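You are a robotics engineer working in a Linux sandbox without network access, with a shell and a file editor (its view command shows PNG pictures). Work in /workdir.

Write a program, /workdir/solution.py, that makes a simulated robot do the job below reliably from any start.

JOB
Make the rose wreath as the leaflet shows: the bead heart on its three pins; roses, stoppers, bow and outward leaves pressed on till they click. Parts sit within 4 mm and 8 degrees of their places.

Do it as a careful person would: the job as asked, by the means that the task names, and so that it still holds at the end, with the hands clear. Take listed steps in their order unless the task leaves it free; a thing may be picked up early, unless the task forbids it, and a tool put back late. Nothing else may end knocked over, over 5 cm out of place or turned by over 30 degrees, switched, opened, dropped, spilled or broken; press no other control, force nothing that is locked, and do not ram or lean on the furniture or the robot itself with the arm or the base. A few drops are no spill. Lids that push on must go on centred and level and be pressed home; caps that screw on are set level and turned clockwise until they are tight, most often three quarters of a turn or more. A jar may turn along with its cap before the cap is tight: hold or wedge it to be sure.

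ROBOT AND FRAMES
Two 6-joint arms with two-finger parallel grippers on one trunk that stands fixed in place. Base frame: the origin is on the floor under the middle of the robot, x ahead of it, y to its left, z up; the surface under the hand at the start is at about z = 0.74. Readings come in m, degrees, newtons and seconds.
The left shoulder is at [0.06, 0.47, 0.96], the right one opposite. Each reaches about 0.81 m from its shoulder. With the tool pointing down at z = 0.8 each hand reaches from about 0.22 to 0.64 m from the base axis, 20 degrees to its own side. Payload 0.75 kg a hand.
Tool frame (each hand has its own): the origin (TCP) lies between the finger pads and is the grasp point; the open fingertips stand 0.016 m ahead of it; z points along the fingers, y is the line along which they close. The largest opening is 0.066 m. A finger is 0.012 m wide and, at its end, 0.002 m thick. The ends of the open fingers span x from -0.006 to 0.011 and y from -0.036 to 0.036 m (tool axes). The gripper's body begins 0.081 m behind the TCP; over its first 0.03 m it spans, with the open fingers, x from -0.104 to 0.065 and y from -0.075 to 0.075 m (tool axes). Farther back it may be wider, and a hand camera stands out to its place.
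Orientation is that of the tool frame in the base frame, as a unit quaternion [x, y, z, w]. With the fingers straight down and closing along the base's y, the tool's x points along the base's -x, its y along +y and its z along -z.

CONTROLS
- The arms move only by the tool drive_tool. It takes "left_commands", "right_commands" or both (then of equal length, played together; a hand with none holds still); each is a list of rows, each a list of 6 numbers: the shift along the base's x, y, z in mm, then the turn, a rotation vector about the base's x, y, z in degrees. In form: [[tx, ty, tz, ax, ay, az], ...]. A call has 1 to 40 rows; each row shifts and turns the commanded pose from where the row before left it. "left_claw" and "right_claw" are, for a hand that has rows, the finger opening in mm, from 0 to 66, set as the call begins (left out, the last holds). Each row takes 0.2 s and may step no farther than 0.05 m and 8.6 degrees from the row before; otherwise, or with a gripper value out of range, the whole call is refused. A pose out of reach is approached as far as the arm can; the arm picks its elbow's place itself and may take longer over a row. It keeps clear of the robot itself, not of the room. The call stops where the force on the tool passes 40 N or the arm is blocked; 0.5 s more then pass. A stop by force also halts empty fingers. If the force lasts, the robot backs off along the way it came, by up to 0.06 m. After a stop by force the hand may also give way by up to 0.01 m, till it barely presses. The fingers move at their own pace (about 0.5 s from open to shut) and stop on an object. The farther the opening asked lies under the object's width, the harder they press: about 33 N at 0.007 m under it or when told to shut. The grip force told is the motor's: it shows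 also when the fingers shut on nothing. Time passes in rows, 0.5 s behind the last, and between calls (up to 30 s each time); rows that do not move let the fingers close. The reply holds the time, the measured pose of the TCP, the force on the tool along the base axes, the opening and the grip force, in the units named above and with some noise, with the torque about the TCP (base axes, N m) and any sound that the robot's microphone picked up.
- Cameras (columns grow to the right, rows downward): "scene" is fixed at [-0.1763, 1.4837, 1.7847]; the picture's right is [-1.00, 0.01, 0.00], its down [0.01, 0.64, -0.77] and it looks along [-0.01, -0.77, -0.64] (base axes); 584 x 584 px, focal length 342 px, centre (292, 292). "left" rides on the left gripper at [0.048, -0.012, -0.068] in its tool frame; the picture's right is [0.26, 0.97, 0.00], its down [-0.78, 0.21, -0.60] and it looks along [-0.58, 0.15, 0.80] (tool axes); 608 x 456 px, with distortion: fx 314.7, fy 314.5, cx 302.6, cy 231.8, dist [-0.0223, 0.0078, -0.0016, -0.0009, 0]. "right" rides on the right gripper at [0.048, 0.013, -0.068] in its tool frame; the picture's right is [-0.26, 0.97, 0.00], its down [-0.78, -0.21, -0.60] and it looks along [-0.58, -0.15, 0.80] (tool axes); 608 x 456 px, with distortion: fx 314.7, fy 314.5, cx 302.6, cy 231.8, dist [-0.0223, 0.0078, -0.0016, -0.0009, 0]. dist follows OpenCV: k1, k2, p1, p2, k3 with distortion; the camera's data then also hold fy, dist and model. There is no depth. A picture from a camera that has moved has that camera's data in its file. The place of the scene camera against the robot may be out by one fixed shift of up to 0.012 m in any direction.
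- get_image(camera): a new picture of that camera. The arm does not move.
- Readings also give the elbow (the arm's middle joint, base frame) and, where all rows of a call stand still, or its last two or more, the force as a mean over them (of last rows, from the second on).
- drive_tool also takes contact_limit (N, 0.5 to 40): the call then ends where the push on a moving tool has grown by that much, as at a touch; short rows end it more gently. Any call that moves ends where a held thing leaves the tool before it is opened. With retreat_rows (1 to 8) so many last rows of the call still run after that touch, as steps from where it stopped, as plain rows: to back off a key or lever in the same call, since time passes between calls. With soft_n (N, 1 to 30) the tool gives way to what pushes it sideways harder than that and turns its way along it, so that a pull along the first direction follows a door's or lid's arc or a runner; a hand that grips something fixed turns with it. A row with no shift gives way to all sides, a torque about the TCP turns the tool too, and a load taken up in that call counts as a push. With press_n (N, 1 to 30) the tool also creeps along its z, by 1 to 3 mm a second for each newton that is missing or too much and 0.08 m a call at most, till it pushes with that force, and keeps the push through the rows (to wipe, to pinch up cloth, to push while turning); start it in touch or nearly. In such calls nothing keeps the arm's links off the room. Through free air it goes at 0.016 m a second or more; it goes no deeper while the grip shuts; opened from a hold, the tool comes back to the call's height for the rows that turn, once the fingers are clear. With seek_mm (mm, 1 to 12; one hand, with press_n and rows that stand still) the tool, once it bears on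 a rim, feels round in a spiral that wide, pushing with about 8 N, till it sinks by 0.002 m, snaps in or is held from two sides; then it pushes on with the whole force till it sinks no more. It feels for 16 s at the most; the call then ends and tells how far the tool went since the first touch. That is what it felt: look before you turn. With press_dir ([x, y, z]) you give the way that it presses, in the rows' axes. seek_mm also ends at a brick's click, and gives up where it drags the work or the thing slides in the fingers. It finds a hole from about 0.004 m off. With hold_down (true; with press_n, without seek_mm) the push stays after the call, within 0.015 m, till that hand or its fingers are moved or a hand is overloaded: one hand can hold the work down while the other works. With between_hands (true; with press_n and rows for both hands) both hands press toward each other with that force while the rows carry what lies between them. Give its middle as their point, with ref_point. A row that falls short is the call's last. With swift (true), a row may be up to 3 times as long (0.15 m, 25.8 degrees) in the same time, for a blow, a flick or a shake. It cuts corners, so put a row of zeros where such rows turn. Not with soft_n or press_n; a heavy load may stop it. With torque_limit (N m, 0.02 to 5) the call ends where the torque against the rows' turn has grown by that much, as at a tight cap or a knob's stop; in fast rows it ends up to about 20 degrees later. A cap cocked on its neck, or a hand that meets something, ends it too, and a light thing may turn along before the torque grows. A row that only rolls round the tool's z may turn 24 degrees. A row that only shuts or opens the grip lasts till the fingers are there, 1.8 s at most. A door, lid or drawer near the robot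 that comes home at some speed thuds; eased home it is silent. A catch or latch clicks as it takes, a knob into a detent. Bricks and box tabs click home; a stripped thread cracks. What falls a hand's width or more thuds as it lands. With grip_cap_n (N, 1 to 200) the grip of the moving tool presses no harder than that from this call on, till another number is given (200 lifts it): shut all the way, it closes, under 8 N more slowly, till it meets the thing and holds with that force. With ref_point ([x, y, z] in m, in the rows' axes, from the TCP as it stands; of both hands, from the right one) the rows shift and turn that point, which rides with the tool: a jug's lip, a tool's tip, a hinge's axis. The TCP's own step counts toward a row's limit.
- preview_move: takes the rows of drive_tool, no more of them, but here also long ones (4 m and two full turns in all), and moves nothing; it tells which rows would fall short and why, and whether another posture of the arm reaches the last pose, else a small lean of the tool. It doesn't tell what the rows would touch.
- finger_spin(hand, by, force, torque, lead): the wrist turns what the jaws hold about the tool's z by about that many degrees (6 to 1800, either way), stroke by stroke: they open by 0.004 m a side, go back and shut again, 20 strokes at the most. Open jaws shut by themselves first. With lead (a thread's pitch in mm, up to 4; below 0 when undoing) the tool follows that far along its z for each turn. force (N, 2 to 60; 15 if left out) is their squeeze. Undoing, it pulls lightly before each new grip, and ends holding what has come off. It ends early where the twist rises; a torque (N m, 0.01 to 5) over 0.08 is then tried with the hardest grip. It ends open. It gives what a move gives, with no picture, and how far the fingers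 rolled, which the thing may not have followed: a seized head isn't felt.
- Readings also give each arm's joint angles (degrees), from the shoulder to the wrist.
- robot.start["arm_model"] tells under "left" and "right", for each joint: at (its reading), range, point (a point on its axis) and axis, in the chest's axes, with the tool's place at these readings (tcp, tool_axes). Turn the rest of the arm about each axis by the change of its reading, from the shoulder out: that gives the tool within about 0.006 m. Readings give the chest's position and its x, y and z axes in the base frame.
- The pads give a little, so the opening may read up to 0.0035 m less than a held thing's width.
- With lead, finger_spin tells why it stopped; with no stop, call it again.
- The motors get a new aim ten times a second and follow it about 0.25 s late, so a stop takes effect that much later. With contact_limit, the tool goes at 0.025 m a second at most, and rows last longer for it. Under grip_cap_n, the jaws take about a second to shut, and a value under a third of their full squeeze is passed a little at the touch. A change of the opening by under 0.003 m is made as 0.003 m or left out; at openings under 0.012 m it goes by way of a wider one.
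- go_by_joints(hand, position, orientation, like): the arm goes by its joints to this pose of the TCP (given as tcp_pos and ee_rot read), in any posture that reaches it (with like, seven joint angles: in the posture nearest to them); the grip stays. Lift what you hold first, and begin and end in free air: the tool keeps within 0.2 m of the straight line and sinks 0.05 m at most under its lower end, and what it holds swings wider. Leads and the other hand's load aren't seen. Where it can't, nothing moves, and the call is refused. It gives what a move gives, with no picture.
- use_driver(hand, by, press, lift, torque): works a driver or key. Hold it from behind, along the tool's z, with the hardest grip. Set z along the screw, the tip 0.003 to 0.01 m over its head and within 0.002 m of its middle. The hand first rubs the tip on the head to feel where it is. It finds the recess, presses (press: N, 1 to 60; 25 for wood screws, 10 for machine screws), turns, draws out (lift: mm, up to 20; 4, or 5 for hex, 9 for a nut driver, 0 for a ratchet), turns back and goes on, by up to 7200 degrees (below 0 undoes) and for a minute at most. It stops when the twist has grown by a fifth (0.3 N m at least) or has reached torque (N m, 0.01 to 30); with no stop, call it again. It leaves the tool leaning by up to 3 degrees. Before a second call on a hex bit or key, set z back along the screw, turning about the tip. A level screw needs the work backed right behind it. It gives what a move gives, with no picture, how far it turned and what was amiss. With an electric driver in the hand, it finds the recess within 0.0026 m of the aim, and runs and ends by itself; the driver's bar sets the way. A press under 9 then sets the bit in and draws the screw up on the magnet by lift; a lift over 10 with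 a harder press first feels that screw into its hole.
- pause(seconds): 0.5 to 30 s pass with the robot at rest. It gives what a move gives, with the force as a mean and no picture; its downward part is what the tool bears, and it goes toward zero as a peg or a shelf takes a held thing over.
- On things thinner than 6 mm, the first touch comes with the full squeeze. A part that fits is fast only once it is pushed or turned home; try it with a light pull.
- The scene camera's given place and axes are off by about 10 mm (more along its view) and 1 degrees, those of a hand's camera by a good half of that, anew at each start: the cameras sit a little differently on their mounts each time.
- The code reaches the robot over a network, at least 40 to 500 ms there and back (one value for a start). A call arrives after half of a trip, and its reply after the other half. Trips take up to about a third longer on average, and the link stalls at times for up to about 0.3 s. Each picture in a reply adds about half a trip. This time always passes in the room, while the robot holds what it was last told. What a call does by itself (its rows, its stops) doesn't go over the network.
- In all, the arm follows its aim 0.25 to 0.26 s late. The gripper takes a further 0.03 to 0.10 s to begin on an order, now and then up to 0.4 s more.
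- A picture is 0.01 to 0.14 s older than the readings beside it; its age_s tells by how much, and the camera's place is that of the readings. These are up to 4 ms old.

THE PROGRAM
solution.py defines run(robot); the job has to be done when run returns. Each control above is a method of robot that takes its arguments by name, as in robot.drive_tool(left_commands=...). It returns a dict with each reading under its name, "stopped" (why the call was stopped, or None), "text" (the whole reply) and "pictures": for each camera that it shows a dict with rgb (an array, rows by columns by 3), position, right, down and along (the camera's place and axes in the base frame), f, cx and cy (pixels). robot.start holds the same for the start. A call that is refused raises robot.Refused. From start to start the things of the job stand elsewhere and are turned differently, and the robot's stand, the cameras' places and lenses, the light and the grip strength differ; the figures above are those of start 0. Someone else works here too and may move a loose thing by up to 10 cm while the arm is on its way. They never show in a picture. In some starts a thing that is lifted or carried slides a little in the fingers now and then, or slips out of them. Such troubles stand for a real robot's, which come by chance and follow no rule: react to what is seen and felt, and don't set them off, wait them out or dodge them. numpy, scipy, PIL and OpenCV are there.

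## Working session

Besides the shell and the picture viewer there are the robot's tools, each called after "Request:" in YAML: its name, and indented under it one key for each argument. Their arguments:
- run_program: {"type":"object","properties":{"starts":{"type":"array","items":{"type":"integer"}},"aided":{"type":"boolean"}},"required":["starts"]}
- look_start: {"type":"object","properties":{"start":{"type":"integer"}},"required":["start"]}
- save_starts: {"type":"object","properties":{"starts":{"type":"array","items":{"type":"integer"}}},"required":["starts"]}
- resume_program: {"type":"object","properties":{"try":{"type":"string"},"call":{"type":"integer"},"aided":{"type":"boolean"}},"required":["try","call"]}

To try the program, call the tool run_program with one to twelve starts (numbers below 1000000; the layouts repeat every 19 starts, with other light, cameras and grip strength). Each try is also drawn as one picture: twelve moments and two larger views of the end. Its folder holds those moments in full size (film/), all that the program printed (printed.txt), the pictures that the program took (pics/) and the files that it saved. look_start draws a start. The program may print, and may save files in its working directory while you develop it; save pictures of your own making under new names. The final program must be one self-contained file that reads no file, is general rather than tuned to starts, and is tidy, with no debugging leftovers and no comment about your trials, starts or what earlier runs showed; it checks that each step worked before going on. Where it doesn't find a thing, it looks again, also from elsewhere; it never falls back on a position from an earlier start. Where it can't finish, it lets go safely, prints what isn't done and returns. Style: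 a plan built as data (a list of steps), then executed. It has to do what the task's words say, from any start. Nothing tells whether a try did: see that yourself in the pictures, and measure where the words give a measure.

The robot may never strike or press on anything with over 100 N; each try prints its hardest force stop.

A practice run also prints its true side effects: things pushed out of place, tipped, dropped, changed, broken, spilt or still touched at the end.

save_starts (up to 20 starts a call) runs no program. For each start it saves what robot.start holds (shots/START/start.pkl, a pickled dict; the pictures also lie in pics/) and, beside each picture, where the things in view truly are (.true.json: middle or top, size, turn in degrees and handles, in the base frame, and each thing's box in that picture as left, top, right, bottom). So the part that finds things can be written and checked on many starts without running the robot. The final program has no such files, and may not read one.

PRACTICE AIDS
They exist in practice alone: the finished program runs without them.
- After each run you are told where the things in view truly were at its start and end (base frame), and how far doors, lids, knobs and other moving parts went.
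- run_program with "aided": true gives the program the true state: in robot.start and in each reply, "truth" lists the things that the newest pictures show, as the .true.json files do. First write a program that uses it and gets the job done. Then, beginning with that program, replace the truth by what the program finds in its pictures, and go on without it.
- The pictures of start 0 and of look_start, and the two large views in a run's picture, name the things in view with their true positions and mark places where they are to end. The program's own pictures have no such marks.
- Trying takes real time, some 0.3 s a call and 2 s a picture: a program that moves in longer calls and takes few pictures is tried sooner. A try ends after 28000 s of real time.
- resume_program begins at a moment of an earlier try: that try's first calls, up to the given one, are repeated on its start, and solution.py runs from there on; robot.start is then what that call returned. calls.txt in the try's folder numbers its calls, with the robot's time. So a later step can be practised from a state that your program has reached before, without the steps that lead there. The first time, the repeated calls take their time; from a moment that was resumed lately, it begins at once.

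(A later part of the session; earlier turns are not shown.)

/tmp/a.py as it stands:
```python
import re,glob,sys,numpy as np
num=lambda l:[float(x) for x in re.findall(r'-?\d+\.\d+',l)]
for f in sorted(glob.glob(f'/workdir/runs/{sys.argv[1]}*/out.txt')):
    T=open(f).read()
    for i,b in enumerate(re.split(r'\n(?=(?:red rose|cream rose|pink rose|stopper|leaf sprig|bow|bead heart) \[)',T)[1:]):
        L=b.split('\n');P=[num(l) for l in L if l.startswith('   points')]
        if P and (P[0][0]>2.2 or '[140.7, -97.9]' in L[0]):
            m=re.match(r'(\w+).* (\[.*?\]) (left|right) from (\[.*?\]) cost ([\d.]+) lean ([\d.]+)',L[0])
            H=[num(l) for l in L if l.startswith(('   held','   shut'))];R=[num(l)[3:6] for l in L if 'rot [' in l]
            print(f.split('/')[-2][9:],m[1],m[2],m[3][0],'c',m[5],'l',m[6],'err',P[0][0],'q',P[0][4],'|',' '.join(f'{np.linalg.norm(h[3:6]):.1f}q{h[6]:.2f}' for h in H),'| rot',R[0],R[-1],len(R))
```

Request:
run_program:
  starts: [82,81,83,62,88,89,90,91,92,93,94,95]

```text
start 82: the program ran to its end; ended at 1582 s after 817 calls; force stops 0; side effects: none; picture: runs/027_start82/film.png
truly, at the start (base frame, m): pegged heart form middle [0.392, 0.07, 0.762], turned -90.0 degrees; leaf sprig middle [0.251, 0.328, 0.75], turned -87.0 degrees; leaf sprig middle [0.294, 0.219, 0.75], turned -63.0 degrees; leaf sprig middle [0.548, 0.531, 0.75], turned -16.0 degrees; leaf sprig middle [0.598, 0.251, 0.75], turned 164.0 degrees; eyelet bead heart middle [0.37, 0.408, 0.747], turned -90.0 degrees; cream silk rose middle [0.345, -0.26, 0.76], turned 1.0 degrees; cream silk rose middle [0.482, -0.231, 0.76], turned 5.0 degrees; cream silk rose middle [0.565, -0.254, 0.76], turned -30.0 degrees; pink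 silk rose middle [0.268, -0.235, 0.76], turned 45.0 degrees; pink silk rose middle [0.399, -0.35, 0.76], turned 106.0 degrees; red silk rose middle [0.307, -0.324, 0.76], turned 176.0 degrees; red silk rose middle [0.594, -0.166, 0.76], turned 5.0 degrees; pink silk rose middle [0.308, -0.152, 0.76], turned -91.0 degrees; pink silk rose middle [0.646, -0.324, 0.76], turned 62.0 degrees; pink silk rose middle [0.397, -0.172, 0.76], turned -59.0 degrees
truly, at the end (base frame, m): pegged heart form middle [0.389, 0.072, 0.762], turned -90.0 degrees; leaf sprig middle [0.414, 0.241, 0.774], turned 12.0 degrees; leaf sprig middle [0.538, 0.179, 0.774], turned -67.0 degrees; leaf sprig middle [0.538, -0.033, 0.774], turned -118.0 degrees; leaf sprig middle [0.417, -0.098, 0.774], turned 168.0 degrees; eyelet bead heart middle [0.39, 0.072, 0.771], turned -90.0 degrees; cream silk rose middle [0.318, 0.072, 0.784], turned 169.0 degrees; cream silk rose middle [0.461, 0.036, 0.784], turned 9.0 degrees; cream silk rose middle [0.461, 0.108, 0.784], turned -70.0 degrees; pink silk rose middle [0.458, 0.163, 0.784], turned 100.0 degrees; pink silk rose middle [0.457, -0.019, 0.784], turned -6.0 degrees; red silk rose middle [0.409, 0.045, 0.784], turned -21.0 degrees; red silk rose middle [0.409, 0.099, 0.784], turned 31.0 degrees; pink silk rose middle [0.407, 0.152, 0.784], turned 71.0 degrees; pink silk rose middle [0.36, 0.1, 0.784], turned 95.0 degrees; pink silk rose middle [0.36, 0.044, 0.784], turned -89.0 degrees

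start 81: the program ran to its end; ended at 1209 s after 749 calls; force stops 0; side effects: none; picture: runs/027_start81/film.png
truly, at the start (base frame, m): pegged heart form middle [0.392, 0.07, 0.762], turned -90.0 degrees; leaf sprig middle [0.243, 0.331, 0.75], turned -92.0 degrees; leaf sprig middle [0.253, 0.176, 0.75], turned -113.0 degrees; leaf sprig middle [0.561, 0.541, 0.75], turned -53.0 degrees; leaf sprig middle [0.562, 0.356, 0.75], turned 14.0 degrees; eyelet bead heart middle [0.354, 0.424, 0.747], turned -87.0 degrees; cream silk rose middle [0.349, -0.191, 0.76], turned -107.0 degrees; cream silk rose middle [0.256, -0.156, 0.76], turned -40.0 degrees; cream silk rose middle [0.355, -0.398, 0.76], turned -125.0 degrees; pink silk rose middle [0.255, -0.239, 0.76], turned 43.0 degrees; pink silk rose middle [0.465, -0.151, 0.76], turned 86.0 degrees; red silk rose middle [0.254, -0.337, 0.76], turned 104.0 degrees; red silk rose middle [0.439, -0.271, 0.76], turned -30.0 degrees; pink silk rose middle [0.596, -0.338, 0.76], turned -10.0 degrees; pink silk rose middle [0.548, -0.228, 0.76], turned -4.0 degrees; pink silk rose middle [0.351, -0.285, 0.76], turned -38.0 degrees
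truly, at the end (base frame, m): pegged heart form middle [0.389, 0.074, 0.762], turned -87.0 degrees; leaf sprig middle [0.405, 0.243, 0.774], turned 15.0 degrees; leaf sprig middle [0.425, -0.095, 0.774], turned 172.0 degrees; leaf sprig middle [0.532, 0.187, 0.774], turned -65.0 degrees; leaf sprig middle [0.543, -0.024, 0.774], turned -112.0 degrees; eyelet bead heart middle [0.39, 0.074, 0.771], turned -87.0 degrees; cream silk rose middle [0.463, 0.041, 0.784], turned 93.0 degrees; cream silk rose middle [0.46, 0.113, 0.784], turned -54.0 degrees; cream silk rose middle [0.318, 0.07, 0.784], turned 143.0 degrees; pink silk rose middle [0.462, -0.014, 0.784], turned -51.0 degrees; pink silk rose middle [0.403, 0.154, 0.784], turned 20.0 degrees; red silk rose middle [0.411, 0.048, 0.784], turned -17.0 degrees; red silk rose middle [0.408, 0.102, 0.784], turned -151.0 degrees; pink silk rose middle [0.41, -0.005, 0.784], turned 37.0 degrees; pink silk rose middle [0.359, 0.1, 0.784], turned 12.0 degrees; pink silk rose middle [0.453, 0.168, 0.784], turned 32.0 degrees

start 83: the program ran to its end; ended at 1225 s after 775 calls; force stops 0; side effects: none; picture: runs/027_start83/film.png
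truly, at the start (base frame, m): pegged heart form middle [0.392, 0.07, 0.762], turned -90.0 degrees; leaf sprig middle [0.27, 0.332, 0.75], turned -83.0 degrees; leaf sprig middle [0.267, 0.223, 0.75], turned -122.0 degrees; leaf sprig middle [0.608, 0.237, 0.75], turned 142.0 degrees; leaf sprig middle [0.559, 0.525, 0.75], turned 44.0 degrees; eyelet bead heart middle [0.361, 0.414, 0.747], turned -91.0 degrees; cream silk rose middle [0.346, -0.242, 0.76], turned -98.0 degrees; cream silk rose middle [0.566, -0.163, 0.76], turned -22.0 degrees; cream silk rose middle [0.379, -0.344, 0.76], turned 152.0 degrees; pink silk rose middle [0.25, -0.27, 0.76], turned 29.0 degrees; pink silk rose middle [0.62, -0.245, 0.76], turned -106.0 degrees; red silk rose middle [0.515, -0.329, 0.76], turned 97.0 degrees; red silk rose middle [0.458, -0.228, 0.76], turned 172.0 degrees; pink silk rose middle [0.297, -0.161, 0.76], turned -34.0 degrees; pink silk rose middle [0.538, -0.262, 0.76], turned -168.0 degrees; pink silk rose middle [0.23, -0.37, 0.76], turned 90.0 degrees
truly, at the end (base frame, m): pegged heart form middle [0.39, 0.072, 0.762], turned -90.0 degrees; leaf sprig middle [0.54, -0.031, 0.774], turned -115.0 degrees; leaf sprig middle [0.414, 0.241, 0.774], turned 11.0 degrees; leaf sprig middle [0.419, -0.097, 0.774], turned 168.0 degrees; leaf sprig middle [0.538, 0.18, 0.774], turned -67.0 degrees; eyelet bead heart middle [0.392, 0.071, 0.771], turned -90.0 degrees; cream silk rose middle [0.462, 0.109, 0.784], turned -180.0 degrees; cream silk rose middle [0.463, 0.037, 0.784], turned -30.0 degrees; cream silk rose middle [0.32, 0.072, 0.784], turned 44.0 degrees; pink silk rose middle [0.407, 0.152, 0.784], turned -41.0 degrees; pink silk rose middle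 [0.458, 0.164, 0.784], turned -118.0 degrees; red silk rose middle [0.411, 0.045, 0.784], turned 135.0 degrees; red silk rose middle [0.41, 0.099, 0.784], turned -20.0 degrees; pink silk rose middle [0.408, -0.008, 0.784], turned -30.0 degrees; pink silk rose middle [0.362, 0.044, 0.784], turned 160.0 degrees; pink silk rose middle [0.459, -0.018, 0.784], turned 19.0 degrees

start 62: the program ran to its end; ended at 1382 s after 806 calls; force stops 0; side effects: none; picture: runs/027_start62/film.png
truly, at the start (base frame, m): pegged heart form middle [0.392, 0.07, 0.762], turned -90.0 degrees; leaf sprig middle [0.243, 0.331, 0.75], turned -92.0 degrees; leaf sprig middle [0.253, 0.175, 0.75], turned -113.0 degrees; leaf sprig middle [0.562, 0.356, 0.75], turned 14.0 degrees; eyelet bead heart middle [0.354, 0.424, 0.747], turned -87.0 degrees; cream silk rose middle [0.349, -0.191, 0.76], turned -107.0 degrees; cream silk rose middle [0.256, -0.156, 0.76], turned -40.0 degrees; cream silk rose middle [0.354, -0.398, 0.76], turned -125.0 degrees; pink silk rose middle [0.255, -0.239, 0.76], turned 43.0 degrees; pink silk rose middle [0.465, -0.151, 0.76], turned 86.0 degrees; red silk rose middle [0.254, -0.337, 0.76], turned 104.0 degrees; red silk rose middle [0.439, -0.271, 0.76], turned -30.0 degrees; pink silk rose middle [0.596, -0.338, 0.76], turned -10.0 degrees; pink silk rose middle [0.548, -0.228, 0.76], turned -4.0 degrees; pink silk rose middle [0.351, -0.285, 0.76], turned -38.0 degrees; pink silk rose middle [0.462, -0.37, 0.76], turned -171.0 degrees
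truly, at the end (base frame, m): pegged heart form middle [0.393, 0.071, 0.762], turned -90.0 degrees; leaf sprig middle [0.417, 0.24, 0.774], turned 12.0 degrees; leaf sprig middle [0.421, -0.099, 0.774], turned 168.0 degrees; leaf sprig middle [0.541, 0.178, 0.774], turned -68.0 degrees; leaf sprig middle [0.543, -0.034, 0.774], turned -116.0 degrees; eyelet bead heart middle [0.394, 0.072, 0.771], turned -90.0 degrees; cream silk rose middle [0.465, 0.035, 0.784], turned 86.0 degrees; cream silk rose middle [0.465, 0.107, 0.784], turned -56.0 degrees; cream silk rose middle [0.322, 0.071, 0.784], turned 143.0 degrees; pink silk rose middle [0.462, -0.02, 0.784], turned -53.0 degrees; pink silk rose middle [0.41, 0.151, 0.784], turned 50.0 degrees; red silk rose middle [0.413, 0.044, 0.784], turned -19.0 degrees; red silk rose middle [0.413, 0.098, 0.784], turned -135.0 degrees; pink silk rose middle [0.411, -0.009, 0.784], turned 27.0 degrees; pink silk rose middle [0.364, 0.099, 0.784], turned 11.0 degrees; pink silk rose middle [0.461, 0.162, 0.784], turned 29.0 degrees

start 88: the program ran to its end; ended at 1232 s after 762 calls; force stops 0; side effects: none; picture: runs/027_start88/film.png
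truly, at the start (base frame, m): pegged heart form middle [0.392, 0.07, 0.762], turned -90.0 degrees; leaf sprig middle [0.247, 0.3, 0.75], turned -92.0 degrees; leaf sprig middle [0.302, 0.191, 0.75], turned -79.0 degrees; leaf sprig middle [0.571, 0.543, 0.75], turned -134.0 degrees; leaf sprig middle [0.559, 0.333, 0.75], turned -82.0 degrees; eyelet bead heart middle [0.351, 0.428, 0.747], turned -95.0 degrees; cream silk rose middle [0.401, -0.254, 0.76], turned -145.0 degrees; cream silk rose middle [0.613, -0.294, 0.76], turned -57.0 degrees; pink silk rose middle [0.32, -0.235, 0.76], turned 59.0 degrees; pink silk rose middle [0.431, -0.174, 0.76], turned 97.0 degrees; red silk rose middle [0.59, -0.125, 0.76], turned 20.0 degrees; pink silk rose middle [0.282, -0.152, 0.76], turned 122.0 degrees; pink silk rose middle [0.502, -0.268, 0.76], turned 72.0 degrees; pink silk rose middle [0.445, -0.354, 0.76], turned 161.0 degrees; pink silk rose middle [0.648, -0.377, 0.76], turned 2.0 degrees; red stopper middle [0.435, 0.484, 0.75], turned -101.0 degrees
truly, at the end (base frame, m): pegged heart form middle [0.391, 0.074, 0.762], turned -90.0 degrees; leaf sprig middle [0.419, -0.096, 0.774], turned 168.0 degrees; leaf sprig middle [0.416, 0.243, 0.774], turned 11.0 degrees; leaf sprig middle [0.54, 0.181, 0.774], turned -67.0 degrees; leaf sprig middle [0.541, -0.031, 0.774], turned -115.0 degrees; eyelet bead heart middle [0.392, 0.075, 0.771], turned -90.0 degrees; cream silk rose middle [0.463, 0.11, 0.784], turned -45.0 degrees; cream silk rose middle [0.32, 0.074, 0.784], turned -80.0 degrees; cream silk rose middle [0.463, 0.038, 0.784], turned -48.0 degrees; pink silk rose middle [0.408, -0.006, 0.784], turned 81.0 degrees; pink silk rose middle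 [0.362, 0.046, 0.784], turned 74.0 degrees; red silk rose middle [0.411, 0.047, 0.784], turned 125.0 degrees; red silk rose middle [0.411, 0.101, 0.784], turned 44.0 degrees; pink silk rose middle [0.408, 0.154, 0.784], turned 157.0 degrees; pink silk rose middle [0.459, -0.017, 0.784], turned -29.0 degrees; pink silk rose middle [0.459, 0.165, 0.784], turned -76.0 degrees

start 89: the program ran to its end; ended at 1536 s after 871 calls; force stops 0; side effects: none; picture: runs/027_start89/film.png
truly, at the start (base frame, m): pegged heart form middle [0.392, 0.07, 0.762], turned -90.0 degrees; leaf sprig middle [0.244, 0.347, 0.75], turned -91.0 degrees; leaf sprig middle [0.311, 0.195, 0.75], turned -67.0 degrees; leaf sprig middle [0.566, 0.501, 0.75], turned -46.0 degrees; leaf sprig middle [0.564, 0.368, 0.75], turned -58.0 degrees; eyelet bead heart middle [0.372, 0.432, 0.747], turned -89.0 degrees; cream silk rose middle [0.342, -0.293, 0.76], turned -55.0 degrees; cream silk rose middle [0.256, -0.155, 0.76], turned -52.0 degrees; cream silk rose middle [0.586, -0.281, 0.76], turned -38.0 degrees; pink silk rose middle [0.247, -0.33, 0.76], turned 77.0 degrees; pink silk rose middle [0.466, -0.313, 0.76], turned -14.0 degrees; red silk rose middle [0.243, -0.241, 0.76], turned -170.0 degrees; red silk rose middle [0.574, -0.193, 0.76], turned -142.0 degrees; pink silk rose middle [0.44, -0.154, 0.76], turned 86.0 degrees; pink silk rose middle [0.49, -0.229, 0.76], turned 5.0 degrees; pink silk rose middle [0.541, -0.375, 0.76], turned -142.0 degrees
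truly, at the end (base frame, m): pegged heart form middle [0.385, 0.219, 0.762], turned -111.0 degrees; leaf sprig middle [0.351, 0.051, 0.774], turned 148.0 degrees; leaf sprig middle [0.562, 0.266, 0.774], turned -89.0 degrees; leaf sprig middle [0.469, 0.368, 0.774], turned -11.0 degrees; leaf sprig middle [0.488, 0.069, 0.774], turned -134.0 degrees; eyelet bead heart middle [0.388, 0.219, 0.771], turned -111.0 degrees; cream silk rose middle [0.319, 0.245, 0.784], turned 168.0 degrees; cream silk rose middle [0.466, 0.227, 0.784], turned 10.0 degrees; cream silk rose middle [0.44, 0.16, 0.784], turned -57.0 degrees; pink silk rose middle [0.482, 0.28, 0.784], turned 169.0 degrees; pink silk rose middle [0.373, 0.138, 0.784], turned -1.0 degrees; red silk rose middle [0.395, 0.187, 0.784], turned 34.0 degrees; red silk rose middle [0.414, 0.237, 0.784], turned -135.0 degrees; pink silk rose middle [0.369, 0.256, 0.784], turned 79.0 degrees; pink silk rose middle [0.349, 0.203, 0.784], turned -47.0 degrees; pink silk rose middle [0.417, 0.11, 0.784], turned -46.0 degrees

start 90: the program ran to its end; ended at 1239 s after 783 calls; force stops 0; side effects: none; picture: runs/027_start90/film.png
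truly, at the start (base frame, m): pegged heart form middle [0.392, 0.07, 0.762], turned -90.0 degrees; leaf sprig middle [0.292, 0.295, 0.75], turned -80.0 degrees; leaf sprig middle [0.264, 0.139, 0.75], turned -94.0 degrees; leaf sprig middle [0.58, 0.514, 0.75], turned 7.0 degrees; leaf sprig middle [0.562, 0.417, 0.75], turned -132.0 degrees; eyelet bead heart middle [0.352, 0.434, 0.747], turned -90.0 degrees; cream silk rose middle [0.362, -0.23, 0.76], turned -85.0 degrees; cream silk rose middle [0.289, -0.153, 0.76], turned 123.0 degrees; cream silk rose middle [0.502, -0.291, 0.76], turned 39.0 degrees; pink silk rose middle [0.264, -0.232, 0.76], turned 66.0 degrees; pink silk rose middle [0.427, -0.151, 0.76], turned -32.0 degrees; red silk rose middle [0.271, -0.351, 0.76], turned -165.0 degrees; red silk rose middle [0.361, -0.305, 0.76], turned 53.0 degrees; pink silk rose middle [0.609, -0.299, 0.76], turned 84.0 degrees; pink silk rose middle [0.521, -0.197, 0.76], turned -166.0 degrees; pink silk rose middle [0.603, -0.209, 0.76], turned 106.0 degrees
truly, at the end (base frame, m): pegged heart form middle [0.391, 0.069, 0.762], turned -89.0 degrees; leaf sprig middle [0.413, 0.239, 0.774], turned 11.0 degrees; leaf sprig middle [0.422, -0.1, 0.774], turned 170.0 degrees; leaf sprig middle [0.538, 0.179, 0.774], turned -68.0 degrees; leaf sprig middle [0.543, -0.032, 0.774], turned -112.0 degrees; eyelet bead heart middle [0.392, 0.07, 0.771], turned -89.0 degrees; cream silk rose middle [0.32, 0.068, 0.784], turned -55.0 degrees; cream silk rose middle [0.463, 0.107, 0.784], turned 176.0 degrees; cream silk rose middle [0.464, 0.035, 0.784], turned -110.0 degrees; pink silk rose middle [0.458, 0.162, 0.784], turned 50.0 degrees; pink silk rose middle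 [0.407, 0.15, 0.784], turned -23.0 degrees; red silk rose middle [0.412, 0.043, 0.784], turned 82.0 degrees; red silk rose middle [0.411, 0.097, 0.784], turned -55.0 degrees; pink silk rose middle [0.461, -0.02, 0.784], turned -178.0 degrees; pink silk rose middle [0.41, -0.01, 0.784], turned -144.0 degrees; pink silk rose middle [0.362, 0.097, 0.784], turned 120.0 degrees

start 91: the program ran to its end; ended at 1267 s after 781 calls; force stops 0; side effects: none; picture: runs/027_start91/film.png
truly, at the start (base frame, m): pegged heart form middle [0.392, 0.07, 0.762], turned -90.0 degrees; leaf sprig middle [0.255, 0.321, 0.75], turned -58.0 degrees; leaf sprig middle [0.263, 0.19, 0.75], turned -76.0 degrees; leaf sprig middle [0.583, 0.55, 0.75], turned 12.0 degrees; leaf sprig middle [0.566, 0.433, 0.75], turned -50.0 degrees; eyelet bead heart middle [0.348, 0.432, 0.747], turned -88.0 degrees; cream silk rose middle [0.488, -0.151, 0.76], turned -52.0 degrees; cream silk rose middle [0.261, -0.155, 0.76], turned -43.0 degrees; cream silk rose middle [0.568, -0.38, 0.76], turned 156.0 degrees; pink silk rose middle [0.267, -0.239, 0.76], turned 66.0 degrees; pink silk rose middle [0.623, -0.266, 0.76], turned 145.0 degrees; red silk rose middle [0.347, -0.341, 0.76], turned 155.0 degrees; red silk rose middle [0.373, -0.243, 0.76], turned -170.0 degrees; pink silk rose middle [0.391, -0.17, 0.76], turned -88.0 degrees; pink silk rose middle [0.613, -0.174, 0.76], turned -103.0 degrees; pink silk rose middle [0.539, -0.23, 0.76], turned 174.0 degrees
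truly, at the end (base frame, m): pegged heart form middle [0.393, 0.075, 0.762], turned -91.0 degrees; leaf sprig middle [0.419, -0.095, 0.774], turned 168.0 degrees; leaf sprig middle [0.544, 0.18, 0.774], turned -68.0 degrees; leaf sprig middle [0.542, -0.032, 0.774], turned -114.0 degrees; leaf sprig middle [0.421, 0.243, 0.774], turned 10.0 degrees; eyelet bead heart middle [0.395, 0.076, 0.771], turned -91.0 degrees; cream silk rose middle [0.323, 0.076, 0.784], turned -30.0 degrees; cream silk rose middle [0.466, 0.11, 0.784], turned 30.0 degrees; cream silk rose middle [0.465, 0.038, 0.784], turned 169.0 degrees; pink silk rose middle [0.46, -0.017, 0.784], turned -45.0 degrees; pink silk rose middle [0.365, 0.103, 0.784], turned 168.0 degrees; red silk rose middle [0.413, 0.048, 0.784], turned -30.0 degrees; red silk rose middle [0.414, 0.102, 0.784], turned 0.0 degrees; pink silk rose middle [0.412, 0.155, 0.784], turned 43.0 degrees; pink silk rose middle [0.463, 0.165, 0.784], turned 29.0 degrees; pink silk rose middle [0.41, -0.005, 0.784], turned -167.0 degrees

start 92: the program ran to its end; ended at 1521 s after 836 calls; force stops 0; side effects: none; picture: runs/027_start92/film.png
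truly, at the start (base frame, m): pegged heart form middle [0.342, 0.02, 0.762], turned -90.0 degrees; leaf sprig middle [0.303, 0.352, 0.75], turned -108.0 degrees; leaf sprig middle [0.229, 0.18, 0.75], turned -100.0 degrees; leaf sprig middle [0.499, 0.449, 0.75], turned -95.0 degrees; leaf sprig middle [0.5, 0.3, 0.75], turned -81.0 degrees; eyelet bead heart middle [0.307, 0.376, 0.747], turned -88.0 degrees; cream silk rose middle [0.308, -0.293, 0.76], turned -77.0 degrees; cream silk rose middle [0.31, -0.215, 0.76], turned -31.0 degrees; cream silk rose middle [0.44, -0.384, 0.76], turned 86.0 degrees; pink silk rose middle [0.224, -0.249, 0.76], turned 46.0 degrees; pink silk rose middle [0.425, -0.198, 0.76], turned -15.0 degrees; red silk rose middle [0.225, -0.37, 0.76], turned -10.0 degrees; red silk rose middle [0.341, -0.43, 0.76], turned -154.0 degrees; pink silk rose middle [0.588, -0.248, 0.76], turned -48.0 degrees; pink silk rose middle [0.556, -0.363, 0.76], turned 135.0 degrees; pink silk rose middle [0.397, -0.272, 0.76], turned -52.0 degrees
truly, at the end (base frame, m): pegged heart form middle [0.373, 0.019, 0.762], turned -91.0 degrees; leaf sprig middle [0.401, 0.188, 0.774], turned 10.0 degrees; leaf sprig middle [0.398, -0.151, 0.774], turned 170.0 degrees; leaf sprig middle [0.524, 0.123, 0.774], turned -69.0 degrees; leaf sprig middle [0.52, -0.088, 0.774], turned -114.0 degrees; eyelet bead heart middle [0.374, 0.019, 0.771], turned -91.0 degrees; cream silk rose middle [0.302, 0.021, 0.784], turned 86.0 degrees; cream silk rose middle [0.444, -0.018, 0.784], turned -47.0 degrees; cream silk rose middle [0.446, 0.054, 0.784], turned -92.0 degrees; pink silk rose middle [0.443, 0.109, 0.784], turned -61.0 degrees; pink silk rose middle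 [0.439, -0.073, 0.784], turned -86.0 degrees; red silk rose middle [0.393, -0.008, 0.784], turned -146.0 degrees; red silk rose middle [0.394, 0.046, 0.784], turned 43.0 degrees; pink silk rose middle [0.392, 0.099, 0.784], turned 0.0 degrees; pink silk rose middle [0.344, -0.008, 0.784], turned 139.0 degrees; pink silk rose middle [0.388, -0.061, 0.784], turned -177.0 degrees

start 93: the program ran to its end; ended at 45 s after 30 calls; force stops 0; side effects: none; picture: runs/027_start93/film.png
truly, at the start (base frame, m): pegged heart form middle [0.392, 0.07, 0.762], turned -90.0 degrees; leaf sprig middle [0.252, 0.306, 0.75], turned -65.0 degrees; leaf sprig middle [0.269, 0.201, 0.75], turned -103.0 degrees; leaf sprig middle [0.55, 0.437, 0.75], turned 133.0 degrees; leaf sprig middle [0.598, 0.177, 0.75], turned -179.0 degrees; eyelet bead heart middle [0.345, 0.431, 0.747], turned -93.0 degrees; cream silk rose middle [0.64, -0.212, 0.76], turned 121.0 degrees; cream silk rose middle [0.324, -0.364, 0.76], turned 114.0 degrees; cream silk rose middle [0.411, -0.317, 0.76], turned -89.0 degrees; pink silk rose middle [0.593, -0.092, 0.76], turned -70.0 degrees; pink silk rose middle [0.257, -0.151, 0.76], turned 116.0 degrees; red silk rose middle [0.312, -0.235, 0.76], turned 3.0 degrees; red silk rose middle [0.647, -0.354, 0.76], turned -79.0 degrees; pink silk rose middle [0.421, -0.149, 0.76], turned -98.0 degrees; pink silk rose middle [0.49, -0.259, 0.76], turned -82.0 degrees; pink silk rose middle [0.56, -0.341, 0.76], turned 85.0 degrees
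truly, at the end (base frame, m): pegged heart form middle [0.392, 0.07, 0.762], turned -90.0 degrees; leaf sprig middle [0.252, 0.306, 0.75], turned -65.0 degrees; leaf sprig middle [0.55, 0.437, 0.75], turned 133.0 degrees; leaf sprig middle [0.598, 0.177, 0.75], turned -179.0 degrees; eyelet bead heart middle [0.345, 0.431, 0.747], turned -93.0 degrees; cream silk rose middle [0.64, -0.212, 0.76], turned 121.0 degrees; cream silk rose middle [0.324, -0.364, 0.76], turned 114.0 degrees; cream silk rose middle [0.411, -0.317, 0.76], turned -89.0 degrees; pink silk rose middle [0.593, -0.092, 0.76], turned -70.0 degrees; pink silk rose middle [0.257, -0.151, 0.76], turned 116.0 degrees; red silk rose middle [0.312, -0.235, 0.76], turned 3.0 degrees; red silk rose middle [0.647, -0.354, 0.76], turned -79.0 degrees; pink silk rose middle [0.421, -0.149, 0.76], turned -98.0 degrees; pink silk rose middle [0.49, -0.259, 0.76], turned -82.0 degrees; pink silk rose middle [0.56, -0.341, 0.76], turned 85.0 degrees; pink silk rose middle [0.523, -0.178, 0.76], turned 21.0 degrees
^^^^^^^^^^^^
  File "solution.py", line 74, in apply
    return np.asarray(points) @ m[:3, :3].T + m[:3, 3]
                                ~^^^^^^^^
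TypeError: 'NoneType' object is not subscriptable

start 94: the program ran to its end; ended at 1321 s after 789 calls; force stops 0; side effects: none; picture: runs/027_start94/film.png
truly, at the start (base frame, m): pegged heart form middle [0.392, 0.07, 0.762], turned -90.0 degrees; leaf sprig middle [0.255, 0.32, 0.75], turned -91.0 degrees; leaf sprig middle [0.278, 0.175, 0.75], turned -73.0 degrees; leaf sprig middle [0.555, 0.466, 0.75], turned -106.0 degrees; leaf sprig middle [0.551, 0.355, 0.75], turned 20.0 degrees; eyelet bead heart middle [0.37, 0.408, 0.747], turned -90.0 degrees; cream silk rose middle [0.458, -0.405, 0.76], turned -144.0 degrees; cream silk rose middle [0.316, -0.192, 0.76], turned -39.0 degrees; cream silk rose middle [0.589, -0.356, 0.76], turned -152.0 degrees; pink silk rose middle [0.591, -0.093, 0.76], turned 155.0 degrees; pink silk rose middle [0.492, -0.158, 0.76], turned -16.0 degrees; red silk rose middle [0.271, -0.299, 0.76], turned -88.0 degrees; red silk rose middle [0.64, -0.231, 0.76], turned -122.0 degrees; pink silk rose middle [0.485, -0.312, 0.76], turned 153.0 degrees; pink silk rose middle [0.401, -0.157, 0.76], turned -57.0 degrees; pink silk rose middle [0.395, -0.316, 0.76], turned 86.0 degrees
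truly, at the end (base frame, m): pegged heart form middle [0.392, 0.072, 0.762], turned -90.0 degrees; leaf sprig middle [0.42, -0.098, 0.774], turned 169.0 degrees; leaf sprig middle [0.417, 0.241, 0.774], turned 11.0 degrees; leaf sprig middle [0.541, 0.179, 0.774], turned -69.0 degrees; leaf sprig middle [0.542, -0.032, 0.774], turned -115.0 degrees; eyelet bead heart middle [0.393, 0.073, 0.771], turned -90.0 degrees; cream silk rose middle [0.464, 0.108, 0.784], turned -34.0 degrees; cream silk rose middle [0.321, 0.072, 0.784], turned -35.0 degrees; cream silk rose middle [0.464, 0.036, 0.784], turned -150.0 degrees; pink silk rose middle [0.46, 0.163, 0.784], turned -110.0 degrees; pink silk rose middle [0.363, 0.044, 0.784], turned -66.0 degrees; red silk rose middle [0.412, 0.045, 0.784], turned 160.0 degrees; red silk rose middle [0.412, 0.099, 0.784], turned -90.0 degrees; pink silk rose middle [0.41, -0.008, 0.784], turned -166.0 degrees; pink silk rose middle [0.363, 0.1, 0.784], turned -61.0 degrees; pink silk rose middle [0.461, -0.019, 0.784], turned -75.0 degrees

start 95: the program ran to its end; ended at 1567 s after 800 calls; force stops 0; side effects: none; picture: runs/027_start95/film.png
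truly, at the start (base frame, m): pegged heart form middle [0.392, 0.17, 0.762], turned -90.0 degrees; leaf sprig middle [0.28, 0.443, 0.75], turned -76.0 degrees; leaf sprig middle [0.264, 0.244, 0.75], turned -80.0 degrees; leaf sprig middle [0.57, 0.576, 0.75], turned -151.0 degrees; leaf sprig middle [0.594, 0.311, 0.75], turned 27.0 degrees; eyelet bead heart middle [0.373, 0.52, 0.747], turned -88.0 degrees; cream silk rose middle [0.378, -0.063, 0.76], turned -17.0 degrees; cream silk rose middle [0.261, -0.055, 0.76], turned -43.0 degrees; cream silk rose middle [0.555, -0.237, 0.76], turned -19.0 degrees; pink silk rose middle [0.261, -0.135, 0.76], turned 51.0 degrees; pink silk rose middle [0.445, -0.245, 0.76], turned 2.0 degrees; red silk rose middle [0.238, -0.227, 0.76], turned 146.0 degrees; red silk rose middle [0.378, -0.136, 0.76], turned 170.0 degrees; pink silk rose middle [0.606, -0.157, 0.76], turned -16.0 degrees; pink silk rose middle [0.576, -0.078, 0.76], turned -92.0 degrees; pink silk rose middle [0.347, -0.216, 0.76], turned -53.0 degrees
truly, at the end (base frame, m): pegged heart form middle [0.383, 0.175, 0.762], turned -90.0 degrees; leaf sprig middle [0.533, 0.071, 0.774], turned -113.0 degrees; leaf sprig middle [0.408, 0.344, 0.774], turned 13.0 degrees; leaf sprig middle [0.532, 0.282, 0.774], turned -66.0 degrees; leaf sprig middle [0.411, 0.006, 0.774], turned 169.0 degrees; eyelet bead heart middle [0.385, 0.175, 0.771], turned -90.0 degrees; cream silk rose middle [0.456, 0.139, 0.784], turned 0.0 degrees; cream silk rose middle [0.456, 0.211, 0.784], turned -149.0 degrees; cream silk rose middle [0.313, 0.176, 0.784], turned 25.0 degrees; pink silk rose middle [0.355, 0.148, 0.784], turned -45.0 degrees; pink silk rose middle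 [0.401, 0.255, 0.784], turned 29.0 degrees; red silk rose middle [0.404, 0.148, 0.784], turned -61.0 degrees; red silk rose middle [0.404, 0.202, 0.784], turned 39.0 degrees; pink silk rose middle [0.401, 0.095, 0.784], turned 10.0 degrees; pink silk rose middle [0.452, 0.266, 0.784], turned -171.0 degrees; pink silk rose middle [0.452, 0.084, 0.784], turned -172.0 degrees
```

```bash
cd /workdir; ls runs/027_start93; cat runs/027_start93/out.txt | cut -c1-220 | head -50; ls runs/027_start93/pics; python3 dev/brief.py 027 | cut -c1-210; python3 /tmp/a.py 027
```

```text
calls.txt
film
film.png
log.pkl
out.txt
pics
printed.txt
solution.py
form guess 3.9 10
the heart form was not found
Not done: 2 x red rose, 3 x cream rose, 6 x pink rose, 1 x bead heart, 3 x stopper, 4 x leaf sprig, 1 x bow
Traceback (most recent call last):
  File "solution.py", line 1961, in run
    try: go(robot)
         ~~^^^^^^^
  File "solution.py", line 1981, in go
    note('final',form=w.form,slots=[(p.kind,p.slot) for p in w.parts]);w.view_from(arm,apply(w.form,(0.01,0,0.03)),turn,lean,0.3)
                                                                                       ~~~~~^^^^^^^^^^^^^^^^^^^^^^
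  File "solution.py", line 74, in apply
    return np.asarray(points) @ m[:3, :3].T + m[:3, 3]
                                ~^^^^^^^^
TypeError: 'NoneType' object is not subscriptable
END cpu 0.757463314 wall 28.691240787506104 calls 30
000_left.json
000_left.png
000_right.json
000_right.png
000_scene.json
000_scene.png
005_left.json
005_left.png
008_left.json
008_left.png
012_left.json
012_left.png
017_left.json
017_left.png
022_right.json
022_right.png
025_right.json
025_right.png
029_right.json
029_right.png
035_right.json
035_right.png
== 027_start62 END cpu 46.029489608 wall 1254.4918541908264 calls 806
120 red[30.0, 27.0] r [ 432. -276.] c2.34 l27.0 dabs0   the red rose is no longer where it was call 125 [(None, '', 0.0599, [0.458, -0.278, 0.825])]
207 cream[82.0, 36.0] l [ 252. -158.] c5.09 l27.0 dabs1  2.7/0q0.1 2.1/0q0.1
349 pink[27.0, -80.0] r [ 590. -340.] c0.05 l8.0 dabs1  1.3/0q0.2 1.3/0q0.3
493 bead[0.0, 0.0] l [340. 421.] c6.06 l7.0 dabs0 watch4 
   dabs [2, 1, 1, 1, 1, 1, 3, 1, 1, 1, 1, 1, 1, 1, 1, 1, 1, 1, 1]
== 027_start81 END cpu 34.975045123 wall 1123.777799129486 calls 749
90 red[30.0, 27.0] r [ 430. -276.] c2.29 l27.0 dabs1  2.0/0q0.0 2.1/0q0.0
143 cream[82.0, 36.0] l [ 252. -160.] c5.21 l27.0 dabs2  0.2/6q0.2 0.2/6q0.3
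433 bead[0.0, 0.0] l [339. 420.] c6.05 l7.0 dabs0 watch4 
   dabs [1, 1, 2, 1, 1, 1, 2, 1, 1, 1, 1, 2, 1, 1, 1, 1, 1, 1, 1]
== 027_start82 END cpu 40.222656553 wall 1434.767757177353 calls 817
445 bead[0.0, 0.0] l [360. 402.] c5.5 l7.0 dabs0 watch4 
   dabs [1, 2, 1, 1, 1, 1, 2, 1, 1, 1, 1, 1, 1, 1, 1, 1, 1, 2, 1]
== 027_start83 END cpu 36.720852514 wall 1100.4253718852997 calls 775
367 pink[78.0, -91.0] r [ 222. -368.] c1.96 l8.0 dabs3  0.0/0q0.6 0.4/7q0.2
443 bead[0.0, 0.0] l [341. 416.] c6.2 l7.0 dabs0 watch4 
   dabs [1, 1, 1, 1, 1, 1, 2, 1, 1, 3, 1, 1, 1, 1, 1, 1, 1, 1, 1]
== 027_start88 END cpu 35.511166055 wall 1179.424176454544 calls 762
412 pink[78.0, 91.0] l [244.   3.] c0.05 l0.0 dabs1  2.8/4q0.2 2.8/4q0.3
442 bead[0.0, 0.0] l [335. 427.] c6.03 l7.0 dabs0 watch4 
   dabs [1, 1, 1, 1, 2, 1, 1, 1, 2, 2, 1, 1, 1, 1, 1, 1, 1, 1, 1]
== 027_start89 END cpu 62.149442818 wall 1365.503127336502 calls 871
455 bead[0.0, 0.0] l [352. 433.] c6.24 l7.0 dabs0 watch4 
604 leaf[140.7, -97.9] l [541. 357.] c6.89 l27.0 dabs0   the leaf sprig is no longer where it was call 607 [(None, 'snap', 0.034, [0.515, 0.344, 0.819])]
756 bow[-126.0, 0.0] r [ 368. -129.] c7.1 l0.0 dabs0   the form is no longer where it was call 773 [(None, 'snap', 0.0111, [0.231, 0.078, 0.842])]
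   dabs [1, 1, 1, 1, 1, 1, 2, 1, 1, 1, 1, 1, 1, 1, 1, 1, 1, 1, 2]
== 027_start90 END cpu 35.067124248 wall 1168.140207529068 calls 783
459 bead[0.0, 0.0] l [338. 433.] c6.0 l7.0 dabs0 watch4 
   dabs [1, 1, 1, 1, 1, 1, 3, 1, 1, 1, 1, 1, 1, 1, 1, 1, 1, 1, 4]
== 027_start91 END cpu 35.758502778 wall 1190.5612533092499 calls 781
461 bead[0.0, 0.0] l [341. 429.] c5.82 l7.0 dabs0 watch4 
   dabs [1, 1, 1, 2, 1, 1, 2, 1, 1, 1, 1, 1, 1, 1, 3, 1, 1, 1, 1]
== 027_start92 END cpu 61.66266031 wall 1369.0129508972168 calls 836
121 red[30.0, -27.0] r [ 224. -370.] c0.25 l0.0 dabs0   the fingers did not get down to the red rose call 130 [(None, 'snap', 0.06, [0.22, -0.372, 0.799])]
199 cream[82.0, 36.0] r [ 432. -384.] c1.58 l22.0 dabs0   the cream rose is no longer where it was call 202 [(None, 'snap', 0.0602, [0.447, -0.365, 0.842])]
487 bead[0.0, 0.0] l [294. 374.] c8.16 l7.0 dabs0 watch4 
   dabs [1, 1, 1, 1, 1, 1, 1, 1, 1, 1, 1, 1, 1, 1, 1, 1, 1, 1, 1]
== 027_start93 END cpu 0.757463314 wall 28.691240787506104 calls 30
   dabs []
== 027_start94 END cpu 36.689415928 wall 1249.9526810646057 calls 789
134 red[30.0, -27.0] r [ 270. -302.] c0.89 l16.0 dabs1  0.7/7q0.2 1.1/8q0.2
459 bead[0.0, 0.0] l [358. 407.] c5.66 l7.0 dabs0 watch6 
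   dabs [1, 1, 1, 1, 1, 1, 1, 2, 1, 1, 1, 1, 1, 1, 1, 1, 1, 1, 1]
== 027_start95 END cpu 38.69897468 wall 1384.681189775467 calls 800
493 bead[0.0, 0.0] l [367. 517.] c5.45 l7.0 dabs0 watch4 
   dabs [1, 3, 1, 1, 1, 1, 1, 1, 1, 1, 1, 1, 1, 1, 1, 2, 1, 1, 1]
62 leaf [140.7, -97.9] l c 8.21 l 27.0 err 3.13 q 0.91 | 0.2q0.66 1.9q0.79 1.9q0.76 | rot [-0.5, -0.5, -0.1] [-0.6, -0.3, 0.6] 4
81 leaf [140.7, -97.9] l c 7.7 l 27.0 err 0.9 q 0.92 | 1.6q0.61 1.2q0.77 1.2q0.74 | rot [0.3, 0.2, -0.4] [-0.5, 0.3, 0.8] 5
82 leaf [140.7, -97.9] l c 6.38 l 27.0 err 4.75 q 0.92 | 3.1q0.77 1.6q0.79 1.6q0.78 | rot [-0.3, -0.3, 0.1] [-0.6, -0.2, -0.1] 5
83 leaf [140.7, -97.9] l c 5.03 l 27.0 err 1.73 q 0.88 | 0.2q0.32 0.3q0.81 0.3q0.86 | rot [-0.4, -0.3, -0.2] [-0.7, 0.7, 0.0] 5
88 leaf [140.7, -97.9] l c 8.25 l 27.0 err 1.17 q 0.86 | 1.4q0.81 3.9q0.82 3.9q0.83 | rot [-0.1, 0.3, -0.1] [-2.2, 1.4, 1.3] 8
89 leaf [140.7, -97.9] l c 6.9 l 27.0 err 0.21 q 0.86 | 0.9q0.74 2.1q0.87 2.1q0.88 | rot [0.2, 0.3, -0.2] [-0.7, 0.3, 0.5] 5
90 leaf [140.7, -97.9] l c 8.75 l 27.0 err 0.03 q 0.93 | 1.2q0.79 0.7q0.78 0.7q0.80 | rot [-0.1, -0.6, -0.2] [-0.5, -0.8, 0.1] 4
91 leaf [140.7, -97.9] l c 9.14 l 27.0 err 1.87 q 0.92 | 0.5q0.65 4.0q0.82 4.0q0.81 | rot [0.4, 0.2, 0.1] [0.1, -0.1, -0.2] 5
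91 bow [-126.0, 0.0] l c 6.3 l 0.0 err 4.13 q 0.85 | 5.3q0.66 5.8q0.43 3.0q0.49 | rot [0.0, 0.4, -0.0] [0.5, 0.3, -0.4] 6
92 leaf [140.7, -97.9] r c 2.98 l 16.0 err 0.08 q 0.86 | 2.4q0.56 0.8q0.88 0.8q0.90 | rot [0.4, 0.1, -0.1] [0.7, 0.6, -0.2] 5
92 leaf [39.3, -150.1] r c 2.07 l 22.0 err 2.28 q 0.88 | 0.8q0.58 2.2q0.79 2.2q0.78 | rot [0.6, -0.6, 0.0] [-0.3, 0.4, 0.1] 5
94 leaf [140.7, -97.9] l c 7.42 l 27.0 err 2.6 q 0.88 | 1.3q0.48 1.8q0.75 1.8q0.74 | rot [0.0, 0.1, -0.4] [-0.5, -0.4, -0.1] 4
95 leaf [140.7, -97.9] l c 4.2 l 8.0 err 0.71 q 0.85 | 1.1q0.70 0.2q0.91 0.1q0.89 | rot [-0.3, -0.2, -0.1] [0.3, 0.7, 0.2] 9
```

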